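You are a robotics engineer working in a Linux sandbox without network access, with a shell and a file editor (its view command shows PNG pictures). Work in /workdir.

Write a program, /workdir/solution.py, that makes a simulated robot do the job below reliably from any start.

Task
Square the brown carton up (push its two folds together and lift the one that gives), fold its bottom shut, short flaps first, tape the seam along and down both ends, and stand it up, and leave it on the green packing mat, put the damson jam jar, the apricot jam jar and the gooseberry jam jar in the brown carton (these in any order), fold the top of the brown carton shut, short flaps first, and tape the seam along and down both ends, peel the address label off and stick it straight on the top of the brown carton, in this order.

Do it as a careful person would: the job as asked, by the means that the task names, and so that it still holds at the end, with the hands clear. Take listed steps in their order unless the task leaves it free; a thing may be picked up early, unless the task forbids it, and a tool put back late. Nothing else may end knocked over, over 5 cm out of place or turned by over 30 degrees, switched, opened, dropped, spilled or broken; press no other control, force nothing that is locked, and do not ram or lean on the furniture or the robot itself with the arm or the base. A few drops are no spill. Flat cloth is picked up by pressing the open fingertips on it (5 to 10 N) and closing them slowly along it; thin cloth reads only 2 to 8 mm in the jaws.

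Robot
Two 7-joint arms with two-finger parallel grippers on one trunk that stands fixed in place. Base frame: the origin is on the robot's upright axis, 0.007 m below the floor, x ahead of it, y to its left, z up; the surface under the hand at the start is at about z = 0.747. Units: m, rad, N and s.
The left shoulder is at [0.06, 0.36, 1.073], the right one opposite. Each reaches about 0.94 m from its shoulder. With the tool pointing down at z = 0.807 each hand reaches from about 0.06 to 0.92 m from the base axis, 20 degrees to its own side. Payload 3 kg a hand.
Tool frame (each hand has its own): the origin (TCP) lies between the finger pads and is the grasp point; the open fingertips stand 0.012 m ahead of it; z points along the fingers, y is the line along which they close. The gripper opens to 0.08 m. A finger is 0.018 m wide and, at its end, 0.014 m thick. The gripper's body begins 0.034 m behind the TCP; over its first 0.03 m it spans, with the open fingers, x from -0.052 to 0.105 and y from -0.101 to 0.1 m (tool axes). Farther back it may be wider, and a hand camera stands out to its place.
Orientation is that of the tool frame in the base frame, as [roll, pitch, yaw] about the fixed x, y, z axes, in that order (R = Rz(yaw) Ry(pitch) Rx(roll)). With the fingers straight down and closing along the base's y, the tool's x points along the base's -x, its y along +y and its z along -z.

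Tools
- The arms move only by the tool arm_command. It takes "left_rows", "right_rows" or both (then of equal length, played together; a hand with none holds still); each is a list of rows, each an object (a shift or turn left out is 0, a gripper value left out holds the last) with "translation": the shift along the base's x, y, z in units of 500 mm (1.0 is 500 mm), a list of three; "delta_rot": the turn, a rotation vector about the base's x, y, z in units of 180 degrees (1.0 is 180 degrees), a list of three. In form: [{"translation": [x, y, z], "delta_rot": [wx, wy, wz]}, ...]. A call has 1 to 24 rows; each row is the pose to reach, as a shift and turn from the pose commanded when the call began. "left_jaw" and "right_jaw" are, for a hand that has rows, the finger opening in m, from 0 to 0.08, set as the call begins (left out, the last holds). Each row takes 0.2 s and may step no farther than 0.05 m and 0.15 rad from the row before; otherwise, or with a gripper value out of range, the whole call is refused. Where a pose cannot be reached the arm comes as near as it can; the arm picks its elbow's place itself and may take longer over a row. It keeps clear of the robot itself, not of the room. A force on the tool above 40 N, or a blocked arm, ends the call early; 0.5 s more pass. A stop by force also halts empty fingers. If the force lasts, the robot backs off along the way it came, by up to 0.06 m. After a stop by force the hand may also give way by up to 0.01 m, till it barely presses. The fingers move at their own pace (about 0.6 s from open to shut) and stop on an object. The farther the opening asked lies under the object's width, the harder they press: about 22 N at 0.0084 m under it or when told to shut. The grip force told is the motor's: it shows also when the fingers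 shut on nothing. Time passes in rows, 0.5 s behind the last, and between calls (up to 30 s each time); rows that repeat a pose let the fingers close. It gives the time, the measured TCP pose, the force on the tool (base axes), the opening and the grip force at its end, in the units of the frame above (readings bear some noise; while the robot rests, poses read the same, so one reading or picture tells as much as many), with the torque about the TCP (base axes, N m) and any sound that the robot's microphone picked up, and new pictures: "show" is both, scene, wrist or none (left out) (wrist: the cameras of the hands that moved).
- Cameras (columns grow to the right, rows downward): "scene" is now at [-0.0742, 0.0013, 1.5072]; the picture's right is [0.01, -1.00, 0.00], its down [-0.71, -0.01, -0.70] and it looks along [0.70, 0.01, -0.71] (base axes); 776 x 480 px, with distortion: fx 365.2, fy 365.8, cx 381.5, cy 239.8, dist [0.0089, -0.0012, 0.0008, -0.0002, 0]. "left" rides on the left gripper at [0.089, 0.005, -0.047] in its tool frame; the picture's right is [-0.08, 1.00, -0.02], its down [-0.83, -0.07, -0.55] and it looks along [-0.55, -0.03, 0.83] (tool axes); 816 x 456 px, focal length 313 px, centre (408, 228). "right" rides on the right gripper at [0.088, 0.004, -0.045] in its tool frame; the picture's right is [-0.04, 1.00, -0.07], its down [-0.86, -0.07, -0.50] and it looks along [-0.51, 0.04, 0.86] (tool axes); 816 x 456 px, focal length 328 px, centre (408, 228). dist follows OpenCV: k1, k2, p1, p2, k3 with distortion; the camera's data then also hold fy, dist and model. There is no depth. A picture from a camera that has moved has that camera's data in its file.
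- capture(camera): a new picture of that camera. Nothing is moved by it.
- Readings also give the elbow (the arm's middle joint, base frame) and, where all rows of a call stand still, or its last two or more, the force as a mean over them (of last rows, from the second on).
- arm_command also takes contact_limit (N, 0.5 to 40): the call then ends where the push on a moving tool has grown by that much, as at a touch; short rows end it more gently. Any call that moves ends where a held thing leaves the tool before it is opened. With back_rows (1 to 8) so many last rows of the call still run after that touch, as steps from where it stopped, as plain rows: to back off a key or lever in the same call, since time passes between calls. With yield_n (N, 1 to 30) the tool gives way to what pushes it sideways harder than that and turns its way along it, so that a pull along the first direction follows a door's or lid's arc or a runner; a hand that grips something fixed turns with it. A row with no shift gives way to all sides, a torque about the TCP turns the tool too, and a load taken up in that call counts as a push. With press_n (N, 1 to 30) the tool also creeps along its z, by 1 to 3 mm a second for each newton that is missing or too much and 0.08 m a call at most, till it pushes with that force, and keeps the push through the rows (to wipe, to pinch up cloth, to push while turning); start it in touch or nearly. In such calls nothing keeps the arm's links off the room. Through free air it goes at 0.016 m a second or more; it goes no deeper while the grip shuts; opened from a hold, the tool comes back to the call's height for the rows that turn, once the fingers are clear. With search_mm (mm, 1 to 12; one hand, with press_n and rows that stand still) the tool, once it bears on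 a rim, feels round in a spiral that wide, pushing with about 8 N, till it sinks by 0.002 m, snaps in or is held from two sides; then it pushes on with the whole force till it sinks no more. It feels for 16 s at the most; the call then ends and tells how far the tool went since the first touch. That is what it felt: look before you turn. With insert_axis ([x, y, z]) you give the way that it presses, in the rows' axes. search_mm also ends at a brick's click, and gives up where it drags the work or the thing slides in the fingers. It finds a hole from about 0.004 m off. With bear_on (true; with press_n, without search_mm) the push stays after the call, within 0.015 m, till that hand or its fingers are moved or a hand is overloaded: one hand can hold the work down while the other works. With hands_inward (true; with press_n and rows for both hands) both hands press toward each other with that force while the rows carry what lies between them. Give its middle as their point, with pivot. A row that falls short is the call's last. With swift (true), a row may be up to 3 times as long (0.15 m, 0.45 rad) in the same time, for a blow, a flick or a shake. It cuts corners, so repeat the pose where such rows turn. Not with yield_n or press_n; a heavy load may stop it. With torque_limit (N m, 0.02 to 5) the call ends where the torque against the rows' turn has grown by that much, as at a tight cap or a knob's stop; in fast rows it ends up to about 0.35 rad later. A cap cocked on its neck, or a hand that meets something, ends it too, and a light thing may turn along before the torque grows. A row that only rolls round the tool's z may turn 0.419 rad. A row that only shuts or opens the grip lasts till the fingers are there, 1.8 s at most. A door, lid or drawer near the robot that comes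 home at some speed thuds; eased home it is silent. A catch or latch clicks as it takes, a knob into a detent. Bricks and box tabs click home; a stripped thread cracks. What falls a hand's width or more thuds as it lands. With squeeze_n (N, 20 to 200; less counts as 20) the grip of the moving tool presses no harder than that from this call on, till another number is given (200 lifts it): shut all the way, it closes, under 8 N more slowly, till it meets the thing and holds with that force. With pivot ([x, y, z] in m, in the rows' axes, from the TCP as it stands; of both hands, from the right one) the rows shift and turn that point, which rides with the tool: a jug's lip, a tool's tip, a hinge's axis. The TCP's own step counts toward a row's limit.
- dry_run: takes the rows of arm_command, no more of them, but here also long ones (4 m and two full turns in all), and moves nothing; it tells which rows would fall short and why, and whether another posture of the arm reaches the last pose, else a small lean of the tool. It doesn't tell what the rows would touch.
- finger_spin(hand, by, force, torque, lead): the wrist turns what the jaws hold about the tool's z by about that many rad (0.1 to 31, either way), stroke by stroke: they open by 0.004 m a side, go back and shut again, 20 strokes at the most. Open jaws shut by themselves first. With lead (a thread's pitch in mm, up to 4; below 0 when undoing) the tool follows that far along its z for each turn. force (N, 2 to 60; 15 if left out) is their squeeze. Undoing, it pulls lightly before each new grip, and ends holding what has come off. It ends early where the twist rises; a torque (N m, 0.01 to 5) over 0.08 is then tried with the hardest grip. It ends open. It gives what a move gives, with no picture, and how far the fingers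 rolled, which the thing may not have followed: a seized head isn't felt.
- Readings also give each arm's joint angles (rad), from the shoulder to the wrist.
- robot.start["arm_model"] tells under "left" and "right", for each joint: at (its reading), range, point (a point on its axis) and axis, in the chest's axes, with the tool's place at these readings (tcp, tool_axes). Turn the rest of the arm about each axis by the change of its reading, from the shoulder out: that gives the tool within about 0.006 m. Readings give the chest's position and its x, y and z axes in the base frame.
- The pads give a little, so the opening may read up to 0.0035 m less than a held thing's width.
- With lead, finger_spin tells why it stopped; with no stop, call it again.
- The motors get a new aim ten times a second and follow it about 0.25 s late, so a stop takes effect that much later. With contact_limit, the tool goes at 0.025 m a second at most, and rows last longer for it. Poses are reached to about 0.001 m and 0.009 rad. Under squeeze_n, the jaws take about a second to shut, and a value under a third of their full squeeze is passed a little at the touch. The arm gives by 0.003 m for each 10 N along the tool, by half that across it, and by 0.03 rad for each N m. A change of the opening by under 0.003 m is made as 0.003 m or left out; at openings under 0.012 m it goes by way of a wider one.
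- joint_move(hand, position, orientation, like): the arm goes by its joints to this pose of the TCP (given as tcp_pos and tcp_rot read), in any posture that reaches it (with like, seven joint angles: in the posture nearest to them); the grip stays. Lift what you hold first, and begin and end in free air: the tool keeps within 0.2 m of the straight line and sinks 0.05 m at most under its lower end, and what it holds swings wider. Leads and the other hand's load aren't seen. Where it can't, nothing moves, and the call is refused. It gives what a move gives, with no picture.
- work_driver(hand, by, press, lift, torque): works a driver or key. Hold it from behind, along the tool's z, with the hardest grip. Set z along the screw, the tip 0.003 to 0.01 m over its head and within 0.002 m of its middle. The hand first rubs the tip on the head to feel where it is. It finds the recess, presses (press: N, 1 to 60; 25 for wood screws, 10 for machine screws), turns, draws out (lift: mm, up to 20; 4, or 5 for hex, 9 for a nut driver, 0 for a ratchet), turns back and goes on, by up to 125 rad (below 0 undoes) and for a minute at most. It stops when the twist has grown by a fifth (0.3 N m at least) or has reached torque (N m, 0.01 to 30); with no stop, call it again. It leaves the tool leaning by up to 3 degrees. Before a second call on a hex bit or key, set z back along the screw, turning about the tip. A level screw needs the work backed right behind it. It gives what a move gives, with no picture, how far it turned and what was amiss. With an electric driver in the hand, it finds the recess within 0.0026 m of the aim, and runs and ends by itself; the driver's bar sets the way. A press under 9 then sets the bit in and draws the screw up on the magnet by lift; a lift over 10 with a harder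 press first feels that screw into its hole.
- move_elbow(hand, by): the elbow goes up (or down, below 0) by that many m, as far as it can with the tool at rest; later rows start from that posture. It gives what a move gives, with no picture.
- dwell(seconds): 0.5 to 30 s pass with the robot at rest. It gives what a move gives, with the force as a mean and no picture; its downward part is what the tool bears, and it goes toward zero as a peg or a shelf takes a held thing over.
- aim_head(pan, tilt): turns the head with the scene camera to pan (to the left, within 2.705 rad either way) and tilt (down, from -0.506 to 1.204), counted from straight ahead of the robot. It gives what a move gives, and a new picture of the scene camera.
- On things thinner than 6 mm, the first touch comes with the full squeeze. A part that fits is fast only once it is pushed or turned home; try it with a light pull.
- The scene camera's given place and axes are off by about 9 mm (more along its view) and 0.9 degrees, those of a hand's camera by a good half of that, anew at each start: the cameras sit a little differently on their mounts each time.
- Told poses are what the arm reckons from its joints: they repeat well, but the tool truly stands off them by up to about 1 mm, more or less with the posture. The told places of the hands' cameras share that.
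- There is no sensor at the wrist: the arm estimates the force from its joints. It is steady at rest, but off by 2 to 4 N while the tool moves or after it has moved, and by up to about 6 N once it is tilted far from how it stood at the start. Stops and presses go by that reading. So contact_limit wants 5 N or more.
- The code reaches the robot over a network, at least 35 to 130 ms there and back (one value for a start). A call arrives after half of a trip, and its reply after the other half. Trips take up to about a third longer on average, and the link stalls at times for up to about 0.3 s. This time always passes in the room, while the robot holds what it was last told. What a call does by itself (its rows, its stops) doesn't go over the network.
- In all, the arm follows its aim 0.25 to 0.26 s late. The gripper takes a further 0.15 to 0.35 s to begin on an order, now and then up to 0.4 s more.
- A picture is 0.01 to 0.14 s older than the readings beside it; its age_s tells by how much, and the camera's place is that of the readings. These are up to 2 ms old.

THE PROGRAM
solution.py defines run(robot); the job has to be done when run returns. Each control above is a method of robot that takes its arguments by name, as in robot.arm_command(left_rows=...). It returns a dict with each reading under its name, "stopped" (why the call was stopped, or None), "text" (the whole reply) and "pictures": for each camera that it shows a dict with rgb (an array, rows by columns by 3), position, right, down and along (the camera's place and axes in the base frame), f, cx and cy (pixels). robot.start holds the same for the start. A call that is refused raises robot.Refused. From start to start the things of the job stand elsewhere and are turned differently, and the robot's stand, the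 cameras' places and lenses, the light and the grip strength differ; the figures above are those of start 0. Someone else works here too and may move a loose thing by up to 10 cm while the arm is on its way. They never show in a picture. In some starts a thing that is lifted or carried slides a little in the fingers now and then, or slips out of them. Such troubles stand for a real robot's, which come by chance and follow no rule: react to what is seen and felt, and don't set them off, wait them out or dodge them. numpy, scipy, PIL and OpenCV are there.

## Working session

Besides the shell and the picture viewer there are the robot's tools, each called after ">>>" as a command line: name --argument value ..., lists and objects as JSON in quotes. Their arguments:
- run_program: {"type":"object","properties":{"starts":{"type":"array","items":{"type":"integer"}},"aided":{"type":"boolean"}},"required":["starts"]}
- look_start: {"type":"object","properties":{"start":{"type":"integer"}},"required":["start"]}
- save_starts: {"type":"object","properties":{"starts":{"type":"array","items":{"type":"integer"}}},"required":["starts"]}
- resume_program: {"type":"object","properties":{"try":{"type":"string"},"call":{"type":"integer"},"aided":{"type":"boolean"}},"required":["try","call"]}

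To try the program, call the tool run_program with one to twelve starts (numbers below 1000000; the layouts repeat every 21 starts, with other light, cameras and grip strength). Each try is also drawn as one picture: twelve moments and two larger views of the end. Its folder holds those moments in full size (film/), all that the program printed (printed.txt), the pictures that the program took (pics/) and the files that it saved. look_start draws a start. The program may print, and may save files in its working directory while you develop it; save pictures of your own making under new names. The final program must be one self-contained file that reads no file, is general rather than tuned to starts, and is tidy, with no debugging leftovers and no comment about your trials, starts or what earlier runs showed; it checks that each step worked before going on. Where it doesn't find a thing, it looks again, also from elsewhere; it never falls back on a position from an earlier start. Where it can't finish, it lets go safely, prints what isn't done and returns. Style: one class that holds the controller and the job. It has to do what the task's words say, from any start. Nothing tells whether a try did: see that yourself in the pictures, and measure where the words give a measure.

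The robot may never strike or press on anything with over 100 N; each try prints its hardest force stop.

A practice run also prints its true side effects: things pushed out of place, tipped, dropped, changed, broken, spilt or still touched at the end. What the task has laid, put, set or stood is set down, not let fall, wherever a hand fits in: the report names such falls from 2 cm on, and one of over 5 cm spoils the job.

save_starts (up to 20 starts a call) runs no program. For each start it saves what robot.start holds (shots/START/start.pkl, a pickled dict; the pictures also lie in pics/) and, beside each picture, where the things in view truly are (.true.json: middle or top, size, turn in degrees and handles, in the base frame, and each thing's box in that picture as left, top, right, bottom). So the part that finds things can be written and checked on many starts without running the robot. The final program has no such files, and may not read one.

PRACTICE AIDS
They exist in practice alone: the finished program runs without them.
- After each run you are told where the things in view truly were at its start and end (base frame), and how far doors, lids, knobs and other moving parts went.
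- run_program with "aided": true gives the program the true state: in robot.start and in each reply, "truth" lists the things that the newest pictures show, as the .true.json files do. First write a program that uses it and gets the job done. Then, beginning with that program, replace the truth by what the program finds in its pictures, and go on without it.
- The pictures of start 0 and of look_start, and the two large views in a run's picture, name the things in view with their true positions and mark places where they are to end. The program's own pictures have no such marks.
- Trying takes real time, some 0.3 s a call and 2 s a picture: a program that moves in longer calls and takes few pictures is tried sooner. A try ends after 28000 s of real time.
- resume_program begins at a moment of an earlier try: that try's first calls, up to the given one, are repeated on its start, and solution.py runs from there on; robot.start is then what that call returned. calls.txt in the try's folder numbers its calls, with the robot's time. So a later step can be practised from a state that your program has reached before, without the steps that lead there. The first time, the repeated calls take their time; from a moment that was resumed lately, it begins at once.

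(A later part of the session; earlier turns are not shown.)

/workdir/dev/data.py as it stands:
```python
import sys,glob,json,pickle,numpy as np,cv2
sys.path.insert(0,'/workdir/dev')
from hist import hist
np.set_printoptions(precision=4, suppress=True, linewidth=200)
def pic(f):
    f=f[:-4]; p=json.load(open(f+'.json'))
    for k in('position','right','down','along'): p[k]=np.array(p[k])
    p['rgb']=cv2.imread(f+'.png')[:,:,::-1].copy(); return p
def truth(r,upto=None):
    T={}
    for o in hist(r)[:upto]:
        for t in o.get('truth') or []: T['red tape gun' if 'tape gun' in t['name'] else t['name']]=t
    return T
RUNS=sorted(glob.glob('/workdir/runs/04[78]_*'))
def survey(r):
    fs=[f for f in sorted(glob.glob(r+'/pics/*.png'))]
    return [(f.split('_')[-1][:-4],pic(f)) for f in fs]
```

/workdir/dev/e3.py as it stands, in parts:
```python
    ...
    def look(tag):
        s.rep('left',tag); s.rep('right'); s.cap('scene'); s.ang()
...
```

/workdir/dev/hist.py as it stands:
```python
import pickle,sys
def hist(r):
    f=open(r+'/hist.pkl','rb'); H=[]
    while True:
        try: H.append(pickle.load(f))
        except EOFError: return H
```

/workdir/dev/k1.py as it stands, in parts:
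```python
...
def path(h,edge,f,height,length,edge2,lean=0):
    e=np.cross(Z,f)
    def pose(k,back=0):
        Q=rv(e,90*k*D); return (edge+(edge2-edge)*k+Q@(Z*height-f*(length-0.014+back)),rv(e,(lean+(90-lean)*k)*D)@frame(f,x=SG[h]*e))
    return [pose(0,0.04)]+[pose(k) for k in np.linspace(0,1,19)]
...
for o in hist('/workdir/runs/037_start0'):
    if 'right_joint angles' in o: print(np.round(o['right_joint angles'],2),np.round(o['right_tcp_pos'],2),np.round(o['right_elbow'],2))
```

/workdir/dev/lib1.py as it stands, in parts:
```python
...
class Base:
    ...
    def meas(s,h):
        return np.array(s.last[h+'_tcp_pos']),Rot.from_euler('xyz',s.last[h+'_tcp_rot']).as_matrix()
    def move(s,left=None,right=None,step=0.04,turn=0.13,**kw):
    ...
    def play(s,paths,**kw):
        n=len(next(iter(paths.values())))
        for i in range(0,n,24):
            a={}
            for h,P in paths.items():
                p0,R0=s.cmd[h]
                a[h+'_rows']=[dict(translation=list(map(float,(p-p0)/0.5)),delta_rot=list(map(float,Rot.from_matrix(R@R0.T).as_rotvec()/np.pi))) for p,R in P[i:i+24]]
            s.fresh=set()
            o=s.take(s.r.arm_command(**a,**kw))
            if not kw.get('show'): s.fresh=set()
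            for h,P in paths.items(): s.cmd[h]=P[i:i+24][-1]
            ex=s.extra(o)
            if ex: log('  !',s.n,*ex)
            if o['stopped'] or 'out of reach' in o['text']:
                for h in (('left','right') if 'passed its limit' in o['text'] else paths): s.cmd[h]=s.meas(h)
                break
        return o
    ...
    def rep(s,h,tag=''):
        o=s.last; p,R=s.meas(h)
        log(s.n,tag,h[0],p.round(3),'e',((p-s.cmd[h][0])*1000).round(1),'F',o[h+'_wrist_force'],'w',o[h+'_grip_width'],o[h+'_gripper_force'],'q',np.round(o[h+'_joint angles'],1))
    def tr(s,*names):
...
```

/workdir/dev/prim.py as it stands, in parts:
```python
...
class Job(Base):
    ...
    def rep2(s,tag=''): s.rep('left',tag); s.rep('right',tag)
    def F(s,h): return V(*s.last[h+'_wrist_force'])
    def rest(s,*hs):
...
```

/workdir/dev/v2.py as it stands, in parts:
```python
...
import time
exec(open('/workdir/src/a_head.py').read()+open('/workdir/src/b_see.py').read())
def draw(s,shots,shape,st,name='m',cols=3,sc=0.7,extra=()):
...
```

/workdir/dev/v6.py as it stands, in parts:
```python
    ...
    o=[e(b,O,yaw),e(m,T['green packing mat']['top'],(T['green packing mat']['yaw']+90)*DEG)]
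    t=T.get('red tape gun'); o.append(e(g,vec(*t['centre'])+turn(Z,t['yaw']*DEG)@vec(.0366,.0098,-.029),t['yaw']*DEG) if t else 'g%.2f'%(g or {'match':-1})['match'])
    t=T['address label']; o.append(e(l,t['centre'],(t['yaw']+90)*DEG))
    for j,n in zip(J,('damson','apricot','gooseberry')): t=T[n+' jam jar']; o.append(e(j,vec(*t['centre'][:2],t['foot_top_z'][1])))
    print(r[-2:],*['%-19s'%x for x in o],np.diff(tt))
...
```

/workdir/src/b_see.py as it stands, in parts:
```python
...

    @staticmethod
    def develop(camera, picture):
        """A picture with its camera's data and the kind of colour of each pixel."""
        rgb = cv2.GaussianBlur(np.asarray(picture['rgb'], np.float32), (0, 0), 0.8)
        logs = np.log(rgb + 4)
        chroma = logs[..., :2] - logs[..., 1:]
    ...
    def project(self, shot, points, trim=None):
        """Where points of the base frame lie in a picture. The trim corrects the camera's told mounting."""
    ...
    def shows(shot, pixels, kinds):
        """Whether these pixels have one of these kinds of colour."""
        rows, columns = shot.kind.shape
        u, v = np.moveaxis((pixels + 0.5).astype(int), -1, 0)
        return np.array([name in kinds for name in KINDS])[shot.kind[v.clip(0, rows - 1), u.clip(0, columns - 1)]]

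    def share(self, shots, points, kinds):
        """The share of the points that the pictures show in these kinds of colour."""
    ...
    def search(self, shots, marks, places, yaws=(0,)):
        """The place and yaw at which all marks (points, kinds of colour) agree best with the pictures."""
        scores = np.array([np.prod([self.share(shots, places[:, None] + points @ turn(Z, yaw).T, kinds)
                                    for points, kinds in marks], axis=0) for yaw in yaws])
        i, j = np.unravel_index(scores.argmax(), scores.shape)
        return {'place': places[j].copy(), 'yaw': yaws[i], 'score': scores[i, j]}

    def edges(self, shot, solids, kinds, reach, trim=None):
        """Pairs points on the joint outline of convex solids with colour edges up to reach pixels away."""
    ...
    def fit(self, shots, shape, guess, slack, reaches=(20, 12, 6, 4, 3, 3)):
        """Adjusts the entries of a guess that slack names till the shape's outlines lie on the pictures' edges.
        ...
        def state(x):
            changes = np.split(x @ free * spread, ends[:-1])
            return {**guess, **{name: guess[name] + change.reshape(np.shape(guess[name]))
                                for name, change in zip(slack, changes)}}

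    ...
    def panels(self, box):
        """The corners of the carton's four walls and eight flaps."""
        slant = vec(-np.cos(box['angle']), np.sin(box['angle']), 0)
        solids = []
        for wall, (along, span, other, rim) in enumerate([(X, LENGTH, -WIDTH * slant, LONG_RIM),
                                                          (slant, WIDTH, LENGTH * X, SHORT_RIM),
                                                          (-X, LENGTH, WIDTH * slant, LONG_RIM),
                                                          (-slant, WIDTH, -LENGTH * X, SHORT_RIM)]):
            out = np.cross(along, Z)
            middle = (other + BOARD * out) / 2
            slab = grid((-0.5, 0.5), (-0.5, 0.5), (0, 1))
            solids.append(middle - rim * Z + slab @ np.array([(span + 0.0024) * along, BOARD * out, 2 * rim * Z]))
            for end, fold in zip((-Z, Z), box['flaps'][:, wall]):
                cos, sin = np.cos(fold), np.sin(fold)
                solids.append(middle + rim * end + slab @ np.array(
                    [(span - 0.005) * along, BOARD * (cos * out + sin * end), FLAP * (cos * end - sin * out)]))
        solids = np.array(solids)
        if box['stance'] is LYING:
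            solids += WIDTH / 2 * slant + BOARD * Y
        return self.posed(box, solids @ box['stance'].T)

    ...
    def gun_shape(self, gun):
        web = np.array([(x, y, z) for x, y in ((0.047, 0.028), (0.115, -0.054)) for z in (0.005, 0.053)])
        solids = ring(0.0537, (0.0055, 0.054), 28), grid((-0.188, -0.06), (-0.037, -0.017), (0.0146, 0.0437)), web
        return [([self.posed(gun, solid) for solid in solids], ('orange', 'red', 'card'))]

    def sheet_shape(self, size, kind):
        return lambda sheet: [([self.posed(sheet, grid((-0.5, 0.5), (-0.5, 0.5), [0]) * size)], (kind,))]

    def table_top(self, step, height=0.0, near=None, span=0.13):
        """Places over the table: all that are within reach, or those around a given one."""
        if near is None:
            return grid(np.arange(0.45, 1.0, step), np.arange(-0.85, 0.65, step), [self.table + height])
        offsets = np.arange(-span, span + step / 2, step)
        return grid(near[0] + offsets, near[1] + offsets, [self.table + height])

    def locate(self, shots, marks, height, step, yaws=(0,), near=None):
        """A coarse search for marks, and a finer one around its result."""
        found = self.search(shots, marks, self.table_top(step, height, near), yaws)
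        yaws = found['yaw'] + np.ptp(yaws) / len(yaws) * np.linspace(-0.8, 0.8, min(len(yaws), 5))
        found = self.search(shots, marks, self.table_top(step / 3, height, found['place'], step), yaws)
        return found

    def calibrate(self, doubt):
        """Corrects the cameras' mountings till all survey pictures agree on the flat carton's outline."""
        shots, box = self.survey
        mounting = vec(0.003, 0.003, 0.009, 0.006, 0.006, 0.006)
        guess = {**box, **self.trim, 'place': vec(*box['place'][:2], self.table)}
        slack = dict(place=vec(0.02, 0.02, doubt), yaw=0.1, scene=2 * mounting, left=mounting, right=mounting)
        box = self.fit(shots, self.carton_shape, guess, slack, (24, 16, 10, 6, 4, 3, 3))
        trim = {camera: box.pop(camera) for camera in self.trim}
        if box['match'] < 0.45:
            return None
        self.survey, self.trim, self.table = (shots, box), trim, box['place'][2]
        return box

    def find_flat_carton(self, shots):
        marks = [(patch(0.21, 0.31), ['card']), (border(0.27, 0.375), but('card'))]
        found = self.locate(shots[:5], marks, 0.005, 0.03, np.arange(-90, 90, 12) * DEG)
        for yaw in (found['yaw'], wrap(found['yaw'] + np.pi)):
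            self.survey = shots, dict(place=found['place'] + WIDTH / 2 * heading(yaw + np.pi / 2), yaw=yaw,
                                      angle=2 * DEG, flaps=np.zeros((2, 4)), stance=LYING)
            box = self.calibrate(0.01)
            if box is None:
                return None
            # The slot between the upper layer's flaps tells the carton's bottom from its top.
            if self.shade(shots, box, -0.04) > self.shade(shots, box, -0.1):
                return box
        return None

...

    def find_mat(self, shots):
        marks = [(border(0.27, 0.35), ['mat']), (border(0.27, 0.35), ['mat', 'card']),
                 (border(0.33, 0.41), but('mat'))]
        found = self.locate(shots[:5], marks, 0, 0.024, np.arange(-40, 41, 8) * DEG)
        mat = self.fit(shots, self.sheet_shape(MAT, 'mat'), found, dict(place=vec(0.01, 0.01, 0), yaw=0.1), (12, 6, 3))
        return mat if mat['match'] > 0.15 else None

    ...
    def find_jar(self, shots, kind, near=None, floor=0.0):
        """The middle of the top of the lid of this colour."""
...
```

```bash
cd /workdir && for n in 025 027 028 038 039 040 041; do echo "== $n"; sed -n '/^def run/,$p' runs/${n}_start0/solution.py | cut -c1-330 | tail -n +3; done; cut -c1-170 runs/024_start0/log.txt | grep " A \|held"; cut -c1-170 runs/025_start0/log.txt | head -24; python3 - <<'E'
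import sys,glob; sys.path.insert(0,'dev')
from hist import hist
for r in glob.glob('runs/0[34]*'):
    for o in hist(r):
        if 'out of reach' in o.get('text',''): print(r,o['stopped'],[l for l in o['text'].split('\n') if 'reach' in l or 'allow' in l or 'commanded' in l])
E
```

```text
== 025
    c=V(0.6485,-0.0642,0.866); l=Y
    s.rest('left')
    s.swing('right',c,np.cross(l,Z),c[2]+0.118,-90*D,V(0.71,-0.04,0),-np.cross(l,Z))
    c=V(0.711,-0.04,0.866); e=Y; r=c[2]+0.048
    s.fold2(c,e,0.0718,r,[(-20,0.055,20),(0,0.052,20),(15,0.052,20)]); s.box('left','scene')
    s.fold2(c,e,0.0718,r,[(30,0.05,20),(45,0.048,20),(60,0.045,20)],first=False); s.box()
    s.fold2(c,e,0.0718,r,[(75,0.045,20),(88,0.045,20)],first=False); s.box()
    s.fold2(c,e,0.0718,r,[(96,0.045,20)],first=False); s.box('left','scene'); s.wait(12); s.rep2('held'); s.box()
    s.fold2(c,e,0.0718,r,[(104,0.045,20)],first=False); s.box()
    s.fold2(c,e,0.0718,r,[(75,0.045,20),(60,0.045,20),(45,0.048,20),(20,0.09,20)],first=False); s.box('left','scene')
    s.rest('left'); s.getgun(); s.box()
== 027
    c=V(0.661,-0.04,0.866); top=0.916; d=-X
    H=lambda h: s.lhold(c+0.008*Y,d,top,0.058,h,38,50)
    s.jm('left',*H(0.07)); s.move(left=H(0.04),left_jaw=0.055)
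    for h in (0.01,0.003,-0.001,-0.004,-0.007):
        s.move(left=H(h),step=0.006); s.rep('left','hold')
        if s.F('left')[2]>20: break
    s.box('left','scene')
    def g(x,h,ph): return s.ghand(V(c[0],c[1],top+h)+d*x,s.gframe(d,ph))
    s.via(right=[s.ghand(V(0.85,-0.28,1.0),s.gframe(d,30)),g(-0.135,0.05,85)],step=0.03,turn=0.1)
    s.move(right=g(-0.135,-0.05,85),step=0.015); s.hold('right'); s.rep('right'); log(s.last['right_moment']); s.box(); s.tr('gun')
    for x in (-0.125,-0.115,-0.105,-0.095):
        s.move(right=g(x,-0.05,85),step=0.004); s.rep('right'); log(s.last['right_moment'])
    s.box(); s.tr('gun','tape')
== 028
    c=V(0.661,-0.04,0.866); top=0.916; d=-X
    H=lambda h: s.lhold(c,d,top,0.072,h,42,28)
    s.jm('left',*H(0.07)); s.move(left=H(0.04),left_jaw=0.058)
    for h in (0.01,0.003,-0.001,-0.004,-0.007):
        s.move(left=H(h),step=0.006,left_jaw=0.044); s.rep('left','hold')
        if s.F('left')[2]>20: break
    s.box('left','scene')
    def g(x,h,ph): return s.ghand(V(c[0],c[1],top+h)+d*x,s.gframe(d,ph))
    s.via(right=[s.ghand(V(0.85,-0.28,1.0),s.gframe(d,30)),g(-0.135,0.05,85)],step=0.03,turn=0.1)
    s.move(right=g(-0.135,-0.05,85),step=0.015); s.hold('right'); s.rep('right'); s.box(); s.tr('gun')
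    for x,h,ph in [(-0.12,-0.05,85),(-0.112,-0.05,85),(-0.104,-0.05,85),(-0.104,-0.03,85),(-0.104,-0.01,85),(-0.102,0.004,82),(-0.095,0.01,78),(-0.08,0.01,72),(-0.05,0.01,70),(-0.02,0.01,70),(0,0.01,70)]:
        s.move(right=g(x,h,ph),step=0.004); s.rep('right','%g %g'%(x,h))
    s.box(); s.tr('gun','tape')
== 038
    s.rest('right'); s.flare(V(0.6708,-0.062,0.797),hd(-2*D))
== 039
    c,f=V(0.6675,-0.062,0.797),hd(-2*D)
    s.by('left',-0.12*X); s.anchor(c,f); s.flare_near(c,f); s.jaw('right',0.05); s.by('right',0.05*Z-0.01*X); s.by('left',0.2*Y); s.by('right',0.03*Z-0.1*X-0.1*Y); s.box('scene','right')
    s.load(c,f,[(0.503,-0.508),(0.495,-0.588),(0.488,-0.667)])
== 040
    c,f=V(0.6674,-0.058,0.797),hd(-3.5*D)
    s.by('left',0.1*Y)
    s.load(c,f,[(0.503,-0.508),(0.495,-0.588),(0.488,-0.667)])
    c,B=s.box('scene','right'); s.shut_top(V(c[0],c[1],0.797),-flat(B[:,0]))
== 041
    c,f=V(0.666,-0.06,0.797),hd(-6.7*D)
    s.by('right',0.08*Z-0.1*Y); s.getgun(); s.tape(c,f,0.847); s.putgun(); s.rest(); s.box()
    for pos in (V(0.62,0.27,0.84),V(0.68,0.28,0.98),V(0.74,0.45,0.84)):
        try: s.jm('left',*s.campose('left',pos,V(0.76,0.287,0.822),Z)); s.cap('left')
        except robot.Refused as e: log(e)
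    s.tr('label'); s.rest('left')
5  A bb=0 bt=0.4 bw=91.7 fb=0 lb=122 lt=0 lw=88.3 rb=120.8 rt=-0 rw=88.3
7  A bb=0 bw=91.7 fb=0 ft=0.8 lb=135.9 lt=0 lw=88.3 rb=136.5 rt=-0 rw=88.3
9  A bb=0 bw=91.8 fb=0 ft=0.9 lb=147.9 lt=0 lw=88.2 rb=147.6 rt=-0 rw=88.2
11  A bb=0 bt=0.5 bw=91.8 fb=0 lb=158.5 lt=0 lw=88.2 rb=157.7 rt=-0 rw=88.2
12 held l [0.651 0.065 0.876] e [-0.4 -1.1  0.4] F [0.4, -3.1, 2.7] w 0.08 0.7 q [0.1 0.6 0.3 1.9 0.3 0.6 0.2]
12 held r [ 0.646 -0.193  0.876] e [0.  1.2 0.4] F [1.9, 3.3, -0.1] w 0.08 0.6 q [-0.2  0.5  0.5  2.1  0.2  0.6  0. ]
14  A bb=0 bt=0.5 bw=91.8 fb=0 lb=158.8 lt=0 lw=88.2 rb=158.2 rt=-0 rw=88.2
17  A bb=0 bw=91.9 fb=0 ft=0.7 lb=96.3 lt=0 lw=88.1 rb=95.9 rt=-0 rw=88.1
  jm left [-0.18 -0.58  0.01  2.61  0.01  1.11 -0.17] [-0.18 -0.58  0.01  2.61  0.01  1.11 -0.18]
  jm right [ 0.42  0.59  0.01  1.28 -0.    1.28 -1.15] [ 0.4   0.59  0.02  1.28 -0.02  1.27 -1.15]
4 pinch r [ 0.721 -0.064  0.97 ] e [ 0.4 -0.3  0.3] F [-0.1, -0.5, -0.9] w 0.0034 22.0 q [ 0.4  0.6  0.   1.4 -0.   1.1 -1.1]
  jm left [ 0.02  0.49  0.42  1.48  0.15  1.08 -1.25] [ 0.02  0.49  0.42  1.48  0.15  1.08 -1.25]
  jm right [-0.14  0.41  0.46  1.59  0.18  1.08 -1.37] [-0.14  0.41  0.46  1.59  0.18  1.09 -1.38]
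11 fold l [0.712 0.035 0.974] e [1.3 2.4 0.6] F [0.3, 5.6, 2.7] w 0.0394 0.0 q [ 0.1  0.6  0.4  1.5  0.1  0.9 -1.2]
11 fold r [ 0.712 -0.115  0.974] e [ 0.8 -2.5  1.4] F [0.4, -4.9, 1.2] w 0.0403 0.1 q [-0.1  0.5  0.4  1.7  0.1  0.9 -1.4]
13  A bb=12.1 bt=0.5 bw=92.8 fb=12.7 ft=0.7 lb=96.2 lt=0 lw=87.2 rb=95.8 rw=87.2
   box [ 0.711  -0.04    0.8659] l [1. 0. 0.] a [ 0. -0. -1.] res 0.001
14 fold l [0.712 0.005 0.952] e [ 0.7 -0.5  5.1] F [1.3, -1.1, 8.8] w 0.0394 0.1 q [ 0.1  0.7  0.4  1.5  0.1  0.8 -1.2]
14 fold r [ 0.711 -0.085  0.952] e [0.4 0.7 5.4] F [3.8, 0.4, 8.7] w 0.0403 0.1 q [-0.   0.6  0.4  1.6  0.1  0.8 -1.3]
15  A bb=55.1 bt=0.5 bw=92.8 fb=55.7 ft=0.7 lb=96.2 lt=0 lw=87.2 rb=95.8 rw=87.2
   box [ 0.711  -0.04    0.8659] l [1. 0. 0.] a [ 0. -0. -1.] res 0.001
16 fold l [ 0.711 -0.002  0.931] e [ 0.1 -1.5  5.3] F [-1.4, -0.9, 9.4] w 0.0391 0.0 q [ 0.1  0.7  0.4  1.5  0.1  0.8 -1.2]
16 fold r [ 0.711 -0.077  0.932] e [0.3 2.1 5.8] F [0.5, 4.0, 8.3] w 0.0403 0.0 q [-0.   0.6  0.4  1.6  0.1  0.8 -1.3]
17  A bb=87.7 bt=0.8 bw=92.8 fb=88.8 ft=0.4 lb=96.2 lw=87.2 rb=95.8 rt=-0 rw=87.2
   box [ 0.711  -0.0404  0.8659] l [ 1. -0. -0.] a [-0.  0. -1.] res 0.002
18 fold l [ 0.711 -0.003  0.93 ] e [ 0.2 -1.5 10.3] F [-1.8, -1.2, 16.6] w 0.0391 0.0 q [ 0.1  0.7  0.4  1.5  0.1  0.8 -1.2]
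18 fold r [ 0.712 -0.077  0.929] e [0.5 2.1 9.9] F [-2.4, 2.7, 16.1] w 0.0403 0.1 q [-0.   0.6  0.4  1.6  0.1  0.8 -1.3]
20  A bb=90.5 bt=0.7 bw=92.8 fb=90.5 ft=0.5 lb=96.2 lt=0 lw=87.2 rb=95.8 rw=87.2
   box [ 0.711  -0.0406  0.8659] l [ 1. -0.  0.] a [ 0. -0. -1.] res 0.002
21 held l [ 0.711 -0.003  0.93 ] e [ 0.3 -1.5 10.3] F [-1.7, -1.5, 16.6] w 0.0391 0.1 q [ 0.1  0.7  0.4  1.5  0.1  0.8 -1.2]
21 held r [ 0.712 -0.077  0.929] e [0.6 2.1 9.9] F [-2.0, 2.6, 16.2] w 0.0403 0.1 q [-0.   0.6  0.4  1.6  0.1  0.8 -1.3]
22  A bb=90.5 bt=0.7 bw=92.8 fb=90.5 ft=0.5 lb=96.2 lt=0 lw=87.2 rb=95.8 rw=87.2
runs/031_start0 None ['left hand out of reach, approached as far as the arm can: row 8 (row 8: the arm is stretched; short by 0.005 m and 0.035 rad)', "left joints allow a turn about the tool's z of: [1.571, -4.189]"]
runs/039_start0 None ['left hand out of reach, approached as far as the arm can: row 3 (row 3: the arm would meet the other arm; short by 0.01 m and 0.0 rad)', "left joints allow a turn about the tool's z of: [0.0, -2.094]"]
runs/036_start0 None ['right hand out of reach, approached as far as the arm can: row 1 (row 1: the arm is stretched; short by 0.013 m and 0.0 rad)', "right joints allow a turn about the tool's z of: [1.92, -3.84]"]
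runs/041_start0 None ["right hand out of reach, approached as far as the arm can: row 5 (row 5: the arm would meet the robot's body; short by 0.033 m and 0.0 rad)", "right joints allow a turn about the tool's z of: [0.0, -2.618]"]
runs/038_start0 None ['right hand out of reach, approached as far as the arm can: row 4 (row 4: the arm is stretched; short by 0.004 m and 0.0 rad)', "left joints allow a turn about the tool's z of: [3.316, -3.142]", "right joints allow a turn about the tool's z of: [3.316, -2.443]"]
runs/038_start0 None ['right hand out of reach, approached as far as the arm can: row 1 (row 1: the arm is stretched; short by 0.011 m and 0.0 rad)', "left joints allow a turn about the tool's z of: [3.316, -3.142]", "right joints allow a turn about the tool's z of: [3.316, -2.443]"]
```

```bash
cd /workdir/src && cp a_head.py ../dev/a_head0.py && cp b_see.py ../dev/b_see0.py && sed -i "s#/workdir/src/a_head.py#/workdir/dev/a_head0.py#; s#/workdir/src/b_see.py#/workdir/dev/b_see0.py#" ../dev/v2.py && cat > a_head.py <<'E'
"""Erects a flat carton, packs three jam jars into it, tapes it shut and labels it."""
from functools import partial
from types import SimpleNamespace

import cv2
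import numpy as np
from scipy.spatial.transform import Rotation

X, Y, Z = np.eye(3)
DEG = np.pi / 180
SIDE = {'left': 1, 'right': -1}
SHOULDER = np.array([0.06, -0.36, 1.073])  # the right one; the left arm is its mirror image
JOINT_LOW = np.array([-2.86, -1.728, -2.86, 0.105, -2.86, -0.576, -3.648])
JOINT_HIGH = np.array([2.86, 1.728, 2.86, 3.037, 2.86, 3.124, 2.077])

# Colours as (log red/green, log green/blue), and the RGB weights that set a colour off from its surroundings.
HUES = {'card': (0.2, 0.32), 'mat': (-0.5, 0.2), 'table': (-0.24, -0.17), 'white': (0.0, 0.02),
        'red': (0.8, 0.05), 'orange': (0.48, 0.68), 'purple': (0.3, -0.48), 'lime': (-0.42, 0.58)}
KINDS = list(HUES) + ['black', 'unseen']
TINTS = {'card': (1, -0.6, -0.4), 'mat': (0, 1, -1), 'white': (0.2, 0.2, 0.6),
         'orange': (1, 0, -1), 'purple': (0.6, -1, 0.4), 'lime': (0, 1, -1)}
LIDS = {'purple': 'damson', 'orange': 'apricot', 'lime': 'gooseberry'}

# The carton's inner measures, and how far its flaps' creases lie from its middle.
LENGTH, WIDTH, BOARD, FLAP = 0.2, 0.14, 0.0036, 0.0717
LONG_RIM, SHORT_RIM, LID = 0.048, 0.0443, 0.05
END, FLANK = (LENGTH + BOARD) / 2, (WIDTH + BOARD) / 2
BOTTOM, TOP, LONG, SHORT = 0, 1, slice(0, 4, 2), slice(1, 4, 2)
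# For each stance: the carton's axes (lengthwise, across, toward its top) and the height of its 'place'.
STANCES = {'lying': (np.array([Y, Z, X]).T, 0), 'inverted': (np.array([X, -Y, -Z]).T, 0.119),
           'on end': (np.array([-Z, -Y, -X]).T, 0.1036), 'on its side': (np.array([-Y, Z, -X]).T, 0.0736),
           'upright': (np.eye(3), LID)}

MAT, LABEL = (0.3, 0.38, 0), (0.088, 0.059, 0)
JAR, FEEDER = 0.063, 0.075  # heights
# The tape gun's axes: from its handle to its roller, to the roll's side, off its side plate; origin under the roll.
ROLLER, HANDLE = np.array([0.1064, -0.061, 0.029]), np.array([-0.0706, -0.027, 0.029])


def but(*kinds):
    return [kind for kind in KINDS if kind not in (*kinds, 'unseen')]


def vec(*values):
    return np.array(values, float)


def unit(v):
    return v / np.linalg.norm(v)


def turn(axis, angle):
    return Rotation.from_rotvec(unit(axis) * angle).as_matrix()


def heading(angle):
    return vec(np.cos(angle), np.sin(angle), 0)


def wrap(angle, period=2 * np.pi):
    return (angle + period / 2) % period - period / 2


def grid(xs, ys, zs):
    return np.array([(x, y, z) for x in xs for y in ys for z in zs], float)


def patch(length, width, count=5):
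    return grid(*[np.linspace(-0.5, 0.5, count) * size for size in (length, width)], [0])


def border(length, width):
    points = patch(1, 1, 7)
    return points[abs(points).max(1) > 0.49] * (length, width, 0)


def ring(radius, heights, count=20):
    return np.array([radius * heading(2 * np.pi * i / count) + z * Z for i in range(count) for z in heights])


def posed(thing, points):
    """Points of a thing's own frame in the base frame."""
    return thing['place'] + np.asarray(points) @ turn(Z, thing['yaw']).T


def clearance(points, thing, *areas):
    """How far points lie outside rectangles (x range, y range) of a thing's frame, seen from above."""
    local = ((points - thing['place']) @ turn(Z, thing['yaw']))[:, None, :2]
    outside = np.maximum(np.array(areas)[..., 0] - local, local - np.array(areas)[..., 1])
    return (np.linalg.norm(np.maximum(outside, 0), axis=2) + np.minimum(outside.max(2), 0)).min(1)


def frame(fingers, camera):
    """Tool axes from the way that the fingers point and the side on which the camera sits."""
    across = unit(np.cross(fingers, camera))
    return np.column_stack([np.cross(across, unit(fingers)), across, unit(fingers)])


def leaning(out, tilt, camera=None):
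    """Tool axes with the fingers down and the wrist leaning toward out by tilt degrees."""
    return frame(-Z * np.cos(tilt * DEG) - out * np.sin(tilt * DEG), out if camera is None else camera)


def tip(point, axes, x=0.0, y=0.0):
    """The tool pose that puts a point of the fingertips' plane on the given point."""
    return point - axes @ vec(x, y, 0.012), axes


def moved(pose, shift):
    return pose[0] + shift, pose[1]


class Packer:
    """The robot's controller and the packing job.

    A move that does not go as planned raises InterruptedError, and its step is tried again.
    A step that cannot be done raises RuntimeError.
    """

    def __init__(self, robot):
        self.robot = robot
        self.reply = robot.start
        self.aim = {hand: self.pose(hand) for hand in SIDE}
        self.trim = {camera: np.zeros(6) for camera in ('scene', *SIDE)}
        self.table = 0.74
        self.felt = {}
        self.jars, self.spots = {}, {}
        self.box = self.mat = self.gun = self.label = self.overview = self.bay = self.bench = self.shots = None
E
cat > b_move.py <<'E'

    # ------------------------------------------------------------------ moving

    def pose(self, hand):
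        return vec(*self.reply[hand + '_tcp_pos']), Rotation.from_euler('xyz', self.reply[hand + '_tcp_rot']).as_matrix()

    def force(self, hand):
        return vec(*self.reply[hand + '_wrist_force'])

    def glide(self, ways, step=0.04, swivel=0.13, jaw=None, **options):
        """Takes the hands through their lists of poses together; step and swivel are the most for one row."""
        paths = {hand: [self.aim[hand]] for hand in ways}
        for goals in zip(*ways.values()):
            legs = [(path, *path[-1], *self.change(path[-1], goal)) for path, goal in zip(paths.values(), goals)]
            count = int(max(max(np.linalg.norm(shift) / step, np.linalg.norm(twist) / swivel)
                            for *_, shift, twist in legs) * 0.999) + 1
            for path, place, axes, shift, twist in legs:
                path += [(place + k * shift, Rotation.from_rotvec(k * twist).as_matrix() @ axes)
                         for k in np.arange(1, count + 1) / count]
        if jaw is not None:
            options.update({hand + '_jaw': jaw for hand in ways})
        for first in range(1, max(map(len, paths.values())), 24):
            for hand, path in paths.items():
                changes = [self.change(self.aim[hand], pose) for pose in path[first:first + 24]]
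                options[hand + '_rows'] = [{'translation': (shift / 0.5).tolist(), 'delta_rot': (twist / np.pi).tolist()}
                                           for shift, twist in changes]
            self.order(self.robot.arm_command, {hand: path[:first + 24][-1] for hand, path in paths.items()}, options)

    @staticmethod
    def change(start, goal):
        return goal[0] - start[0], Rotation.from_matrix(goal[1] @ start[1].T).as_rotvec()

    def order(self, control, goals, arguments):
        """Runs one control and keeps track of the poses that the robot was last told."""
        try:
            self.reply = control(**arguments)
        except self.robot.Refused as refusal:
            raise InterruptedError(f'refused: {refusal}') from None
        self.aim.update(goals)
        if self.reply['stopped']:
            self.aim.update({hand: self.pose(hand) for hand in SIDE})
            raise InterruptedError(self.reply['stopped'])
        short = [hand for hand in goals if f'{hand} hand out of reach' in self.reply['text']]
        self.aim.update({hand: self.pose(hand) for hand in short})
        if any(np.linalg.norm(self.aim[hand][0] - goals[hand][0]) > 0.03 for hand in short):
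            raise InterruptedError('out of reach')

    def move(self, hand, *poses, **options):
        self.glide({hand: poses}, **options)

    def move_both(self, pose_of, *stages, **options):
        self.glide({hand: [pose_of(hand, *stage) for stage in stages] for hand in SIDE}, **options)

    def shift(self, hand, *shifts, **options):
        self.move(hand, *[moved(self.aim[hand], shift) for shift in shifts], **options)

    def grip(self, hand, jaw, squeeze=200):
        self.shift(hand, 0 * Z, jaw=jaw, squeeze_n=squeeze)
        return self.reply[hand + '_grip_width']

    def grasp(self, hand, least, most):
        if not least < self.grip(hand, 0) < most:
            raise InterruptedError('the fingers missed')

    def wait(self, seconds):
        self.reply = self.robot.dwell(seconds=seconds)

    def touch(self, hand, depth):
        """Lowers the hand bit by bit till it presses on something; tells how far it went down."""
        height, idle = self.aim[hand][0][2], self.force(hand)[2]
        for _ in range(int(depth / 0.0015)):
            self.shift(hand, -0.0015 * Z)
            if self.force(hand)[2] - idle > 6:
                return height - self.pose(hand)[0][2]
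        raise InterruptedError('nothing to touch')

    @staticmethod
    def posture(hand, place, axes):
        """Joint angles for a tool pose, with the elbow high and the joints far from their stops; None if too far."""
        def between(a, b, axis):
            return np.arctan2((np.cross(a, b) * axis).sum(1), (a * b).sum(1))

        mirror = vec(1, -SIDE[hand], 1)
        x, z = axes[:, 0] * mirror, axes[:, 2] * mirror
        q7 = np.tile(np.linspace(JOINT_LOW[6], JOINT_HIGH[6], 230), 2)
        crank = np.outer(np.sin(q7), np.cross(z, x)) - np.outer(np.cos(q7), x)
        wrist = place * mirror - 0.207 * z - 0.088 * crank - SHOULDER
        with np.errstate(invalid='ignore', divide='ignore'):
            q4 = 0.467 + np.arccos(((wrist ** 2).sum(1) - 0.3266 ** 2 - 0.3928 ** 2) / (2 * 0.3266 * 0.3928))
            cos, sin = np.cos(q4)[:, None], np.sin(q4)[:, None]
            along, aside = 0.384 + 0.316 * cos + 0.0825 * sin, 0.0825 * (cos - 1) - 0.316 * sin
            a, b = wrist @ z, (wrist * crank).sum(1)
            q6 = wrap(np.arctan2(b, a) + np.repeat([1, -1], 230) * np.arccos(along[:, 0] / np.hypot(a, b)))
            forearm = np.outer(np.cos(q6), z) + crank * np.sin(q6)[:, None]
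            under = (wrist - forearm * along) / aside
            hinge, upper = np.cross(forearm, under), forearm * cos - under * sin
            sign = np.sign((np.cross(Z, upper) * hinge).sum(1))
            q1 = np.arctan2(sign * upper[:, 1], sign * upper[:, 0])
            q3 = between(np.column_stack([-np.sin(q1), np.cos(q1), 0 * q1]), hinge, upper)
            q5 = between(hinge, np.cross(crank, z), forearm)
            angles = np.column_stack([q1, sign * np.arccos(upper[:, 2]), q3, q4, q5, q6, q7])
            margin = np.minimum(angles - JOINT_LOW, JOINT_HIGH - angles).min(1)
        elbow = wrist - 0.384 * forearm + 0.0825 * under
        merit = np.where(margin > 0, elbow[:, 2] + 0.5 * np.minimum(margin, 0.5) - 0.03 * abs(q5), -np.inf)
        return angles[merit.argmax()].tolist() if (margin > 0).any() else None

    def swing(self, hand, pose):
        """Goes through free air to a pose by the joints, and so into a good posture."""
        like = self.posture(hand, *pose)
        arguments = dict(hand=hand, position=pose[0].tolist(), like=like,
                         orientation=Rotation.from_matrix(pose[1]).as_euler('xyz').tolist())
        for _ in range(3 if like else 0):
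            try:
                return self.order(self.robot.joint_move, {hand: pose}, arguments)
            except InterruptedError as trouble:
                if not str(trouble).startswith('refused'):
                    raise
        return self.move(hand, pose)

    def stand_by(self, *hands, aside=0.0):
        """Brings the hands high up beside the carton, from where their cameras see all of it."""
        middle = np.clip(self.panels(self.box).mean((0, 1)), (0.62, -0.25, 0), (0.72, 0.1, 0))
        for hand in hands or SIDE:
            out = SIDE[hand] * Y
            self.swing(hand, (middle + 0.24 * out + vec(-0.02 - aside, 0, self.table + 0.34 + aside), leaning(out, 15)))

    def let_go(self):
        """Eases the fingers open and draws the hands out and up."""
        for hand in SIDE:
            place, axes = self.aim[hand]
            back = place - 0.02 * axes[:, 2]
            try:
                self.grip(hand, min(self.reply[hand + '_grip_width'] + 0.014, 0.08))
                self.move(hand, (back, axes), (vec(*back[:2], max(back[2], self.table + 0.28)), axes), step=0.015)
            except InterruptedError:
                continue
E
python3 - <<'E'
t=open('b_see.py').read()
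t=t.replace("""    @staticmethod
    def posed(thing, points):
        return thing['place'] + points @ turn(Z, thing['yaw']).T

""","").replace("self.posed(","posed(")
t=t.replace("""    @staticmethod
    def develop(""",'''    def look(self, *cameras):
        self.wait(0.5)
        return [self.develop(name, self.robot.capture(camera=name)['pictures'][name]) for name in cameras]

    @staticmethod
    def develop(''')
t=t.replace("if box['stance'] is LYING:","if box['stance'] == 'lying':").replace("solids @ box['stance'].T","solids @ STANCES[box['stance']][0].T").replace("stance=LYING","stance='lying'").replace("self.survey","self.overview")
t=t.replace("""        found = self.search(shots, marks, self.table_top(step / 3, height, found['place'], step), yaws)
        return found
""","""        return self.search(shots, marks, self.table_top(step / 3, height, found['place'], step), yaws)
""")
t=t.replace("""    def find_mat(""",'''    def find_carton(self, shots, box, loose):
        """Finds the carton from a guess: by the area that it covers, then by its edges.

        Loose names what may be far from the guess: 'angle' (between its walls) or the flaps of BOTTOM or TOP.
        """
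        worths = vec(*[{'card': 1, 'orange': 1, 'mat': -2, 'table': -2}.get(kind, -0.2) for kind in KINDS])
        areas = [worths[shot.kind[::4, ::4]] * (4 * np.linalg.norm(box['place'] - shot.place) / shot.focal[0]) ** 2
                 for shot in shots]

        def cover(state):
            solids, total = self.panels(state), 0
            for shot, area in zip(shots, areas):
                mask = np.zeros(area.shape, np.uint8)
                for corners in self.project(shot, solids):
                    cv2.fillConvexPoly(mask, cv2.convexHull(np.int32(corners * 4)), 1, shift=4)
                total += area[mask > 0].sum()
            return total

        flaps = np.full((2, 4), 0.02)
        flaps[[end for end in loose if end != 'angle']] = 0.15
        dials = [('place', 0.02 * X), ('place', 0.02 * Y), ('yaw', 0.12)] + [('angle', 0.2)] * ('angle' in loose)
        dials += [('flaps', 0.3 * one) for one in np.eye(8).reshape(8, 2, 4)[flaps.ravel() > 0.1]]
        for fineness in (1, 1, 0.4, 0.2):
            for name, notch in dials:
                trials = [{**box, name: box[name] + k * fineness * notch} for k in sorted(range(-5, 6), key=abs)]
                box = max((trial for trial in trials if trial['angle'] > 0 and abs(trial['flaps']).max() < 2),
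                          key=lambda trial: cover(trial) + 1e-4 * (trial is trials[0]), default=box)
        slack = dict(place=vec(0.01, 0.01, 0), yaw=0.1, angle=min(0.1, box['angle'] / 4), flaps=flaps)
        box = self.fit(shots, self.carton_shape, box, slack, (12, 8, 5, 4, 3, 3))
        return {**box, 'score': cover(box) * box['match']}

    def find_mat(''')
open('c_see.py','w').write(t)
E
rm b_see.py
cat > d_job.py <<'E'

    # ------------------------------------------------------------------ keeping track

    def tour(self, aside=0.0):
        """Pictures of the whole table, with the hands' cameras turned every way."""
        def pose(hand, x, y, z, bearing, tilt):
            return vec(x - aside, SIDE[hand] * (y + aside), z + aside), leaning(heading(SIDE[hand] * bearing * DEG), tilt)

        for hand in SIDE:
            self.swing(hand, pose(hand, 0.5, 0.42, 1.1, 180, 10))
        shots = self.look('scene', *SIDE)
        for view in ((0.56, 0.19, 1.03, 165, 0), (0.68, 0.24, 1.03, 30, -15), (0.64, 0.24, 1.08, 90, 15)):
            self.move_both(pose, view, jaw=0.08)
            shots += self.look(*SIDE)
        return shots

    def seek(self, name, find, shots=None):
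        """Finds a thing in the given pictures, or else in new ones from elsewhere."""
        found = find(shots) if shots else None
        for aside in (0.0, 0.04, 0.08):
            found = found or find(self.tour(aside))
        if not found:
            raise RuntimeError(f'the {name} is not to be found')
        return found

    def home_in(self, hand, name, find, thing, hover):
        """Hovers over a thing and follows it till it is seen where the hand expects it."""
        for _ in range(5):
            hover(thing)
            seen = find(self.look(hand, 'scene'))
            if seen and np.linalg.norm(seen['place'] - thing['place']) < 0.012:
                return seen
            self.shift(hand, 0.06 * Z)
            if not seen:
                self.let_go()
            thing = seen or self.seek(name, find)
        raise RuntimeError(f'the {name} cannot be pinned down')

    def expect(self, stance, place, yaw):
        """The carton as it would be in another stance and place."""
        return {**self.box, 'stance': stance, 'yaw': yaw, 'place': vec(*place[:2], self.table + STANCES[stance][1])}

    def inspect(self, loose=(), others=()):
        """Looks at the carton from three sides; others are the stances that it may have instead of the expected."""
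        for aside in (0.0, 0.05, 0.1):
            self.stand_by(aside=aside)
            self.move_both(self.aim.get, (), jaw=0.08)
            self.shots = self.look('scene', *SIDE)
            box = self.find_carton(self.shots, self.box, loose)
            if box['match'] < 0.55:
                guesses = [self.expect(stance, box['place'], self.box['yaw'] + quarter * np.pi / 2)
                           for stance in {self.box['stance'], *others} for quarter in (0, -1, 1)]
                box = max([box] + [self.find_carton(self.shots, guess, loose) for guess in guesses],
                          key=lambda found: found['score'])
            if box['match'] > 0.35:
                self.box = box
                return
        raise RuntimeError('the carton is not to be made out')

    def check_unmoved(self, *hands):
        """Breaks off if the table shows where the carton was."""
        walls = self.panels(self.box)[::3]
        points = (0.75 * walls + 0.25 * walls.mean(1, keepdims=True)).reshape(-1, 3)
        if self.share(self.look('scene', *hands), 0.9 * points + 0.1 * points.mean(0), ['table', 'mat']) > 0.05:
            raise InterruptedError('the carton has moved')

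    def attempt(self, action, *arguments):
        try:
            action(*arguments)
            return True
        except InterruptedError:
            self.let_go()
            return False

    def achieve(self, action, done, tries=3, **expected):
        """Repeats an action on the carton, with a look after each time, till it has worked."""
        for _ in range(tries):
            if done():
                return True
            self.attempt(action)
            self.inspect(**expected)
        return done()

    @staticmethod
    def require(fact, failure):
        if not fact:
            raise RuntimeError(failure)

    def is_at(self, goal, distance, angle):
        return (np.linalg.norm((self.box['place'] - goal['place'])[:2]) < distance
                and abs(wrap(self.box['yaw'] - goal['yaw'])) < angle * DEG)

    def ahead_and_left(self):
        return turn(Z, self.box['yaw']).T[:2]

    # ------------------------------------------------------------------ making room

    def survey(self):
        """Finds everything, and chooses where to square the carton (bay), work on it (bench) and keep the jars."""
        self.box = self.seek('carton', self.find_flat_carton)
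        shots = self.overview[0]
        self.mat = self.seek('mat', self.find_mat, shots)
        self.gun = self.seek('tape gun', self.find_gun, shots)
        self.label = self.seek('label', self.find_label, shots)
        for kind, name in LIDS.items():
            self.jars[kind] = self.seek(name + ' jar', partial(self.find_jar, kind=kind), shots)
        self.plan(shots)

    def plan(self, shots):
        feeder = posed(self.label, np.vstack([border(0.12, 0.12) + 0.04 * X, border(*LABEL[:2])]))
        roll = np.vstack(self.gun_shape(self.gun)[0][0][::2])
        handle = posed(self.gun, grid(np.linspace(-0.188, -0.06, 6), (-0.037, -0.017), [0]))
        hands, cameras = ((-0.118, 0.118), (-0.28, 0.16)), ((-0.035, 0.035), (-0.37, 0.23))
        x, y, _ = self.mat['place']

        def merit(bay):
            room = min(clearance(np.vstack([feeder, roll]), bay, hands, cameras).min(),
                       clearance(handle, bay, hands).min(), 0.02)
            return (room + 0.1 * min(clearance(handle, bay, cameras).min(), 0.01) - 0.03 * abs(bay['yaw'])
                    - abs(bay['place'] - 0.67 * X) @ (0.06, 0.03, 0))

        places = grid(np.arange(max(0.6, x - 0.13), x + 0.01, 0.01), y + np.arange(-0.1, 0.13, 0.01), [self.table])
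        self.bay = max(({'place': place, 'yaw': yaw} for place in places for yaw in np.arange(-12, 13, 4) * DEG), key=merit)
        easiest = vec(0.66, min(-0.06, 0.66 - x, feeder[:, 1].min() - 0.215), self.table)
        on_mat = np.clip((easiest - self.mat['place']) @ turn(Z, self.mat['yaw']), (-0.043, -0.1, 0), (0.043, 0.1, 0))
        self.bench = {'place': posed(self.mat, on_mat), 'yaw': 0.0}

        spots = posed(self.mat, grid(np.arange(-0.15, 0.1, 0.01), np.arange(-0.62, -0.35, 0.01), [0]))
        bare = self.share(shots, (spots[:, None] + ring(0.05, [0], 8))[:, :, None], ['table']).min(1)
        room = np.min([clearance(spots, self.gun, ((-0.19, 0.125), (-0.075, 0.055)), ((-0.135, -0.04), (-0.13, 0.075))),
                       clearance(spots, self.bay, hands, cameras), 0.8 - np.hypot(*(spots - SHOULDER).T[:2]),
                       *[np.hypot(*(spots - jar['place']).T[:2]) - 0.03 for jar in self.jars.values()]], axis=0)
        for kind in LIDS:
            self.spots[kind] = spots[np.argmax(np.minimum(room, 0.05) + 0.1 * np.minimum(bare, 0.25)
                                               - spots @ (0.01, 0.02, 0))]
            room = np.minimum(room, np.linalg.norm(spots - self.spots[kind], axis=1) - 0.025)

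    def lift_jar(self, kind, height):
        """Takes a jar by its lid with the right hand; returns the tool's axes."""
        def grip_pose(jar, above):
            reach = (jar['place'] - SHOULDER) * (1, 1, 0)
            lack = np.linalg.norm(reach) - 0.75
            axes = leaning(unit(reach), -280 * lack) if lack > 0.02 else leaning(-unit(reach), 0)
            return vec(*jar['place'][:2], self.table + height) - above * axes[:, 2], axes

        def hover(jar):
            self.swing('right', grip_pose(jar, 0.16))
            self.move('right', grip_pose(jar, 0.05), jaw=0.062)

        find = partial(self.find_jar, kind=kind)
        jar = self.jars[kind] = self.home_in('right', LIDS[kind] + ' jar', find, self.jars[kind], hover)
        self.move('right', moved(grip_pose(jar, 0), 0.025 * Z), grip_pose(jar, 0), step=0.012)
        self.grasp('right', 0.034, 0.056)
        self.shift('right', 0.03 * Z, step=0.006)
        self.move('right', grip_pose(jar, 0.1), step=0.02)
        return self.aim['right'][1]

    def park_jar(self, kind):
        height, spot = JAR - 0.004, self.spots[kind]
        axes = self.lift_jar(kind, height)
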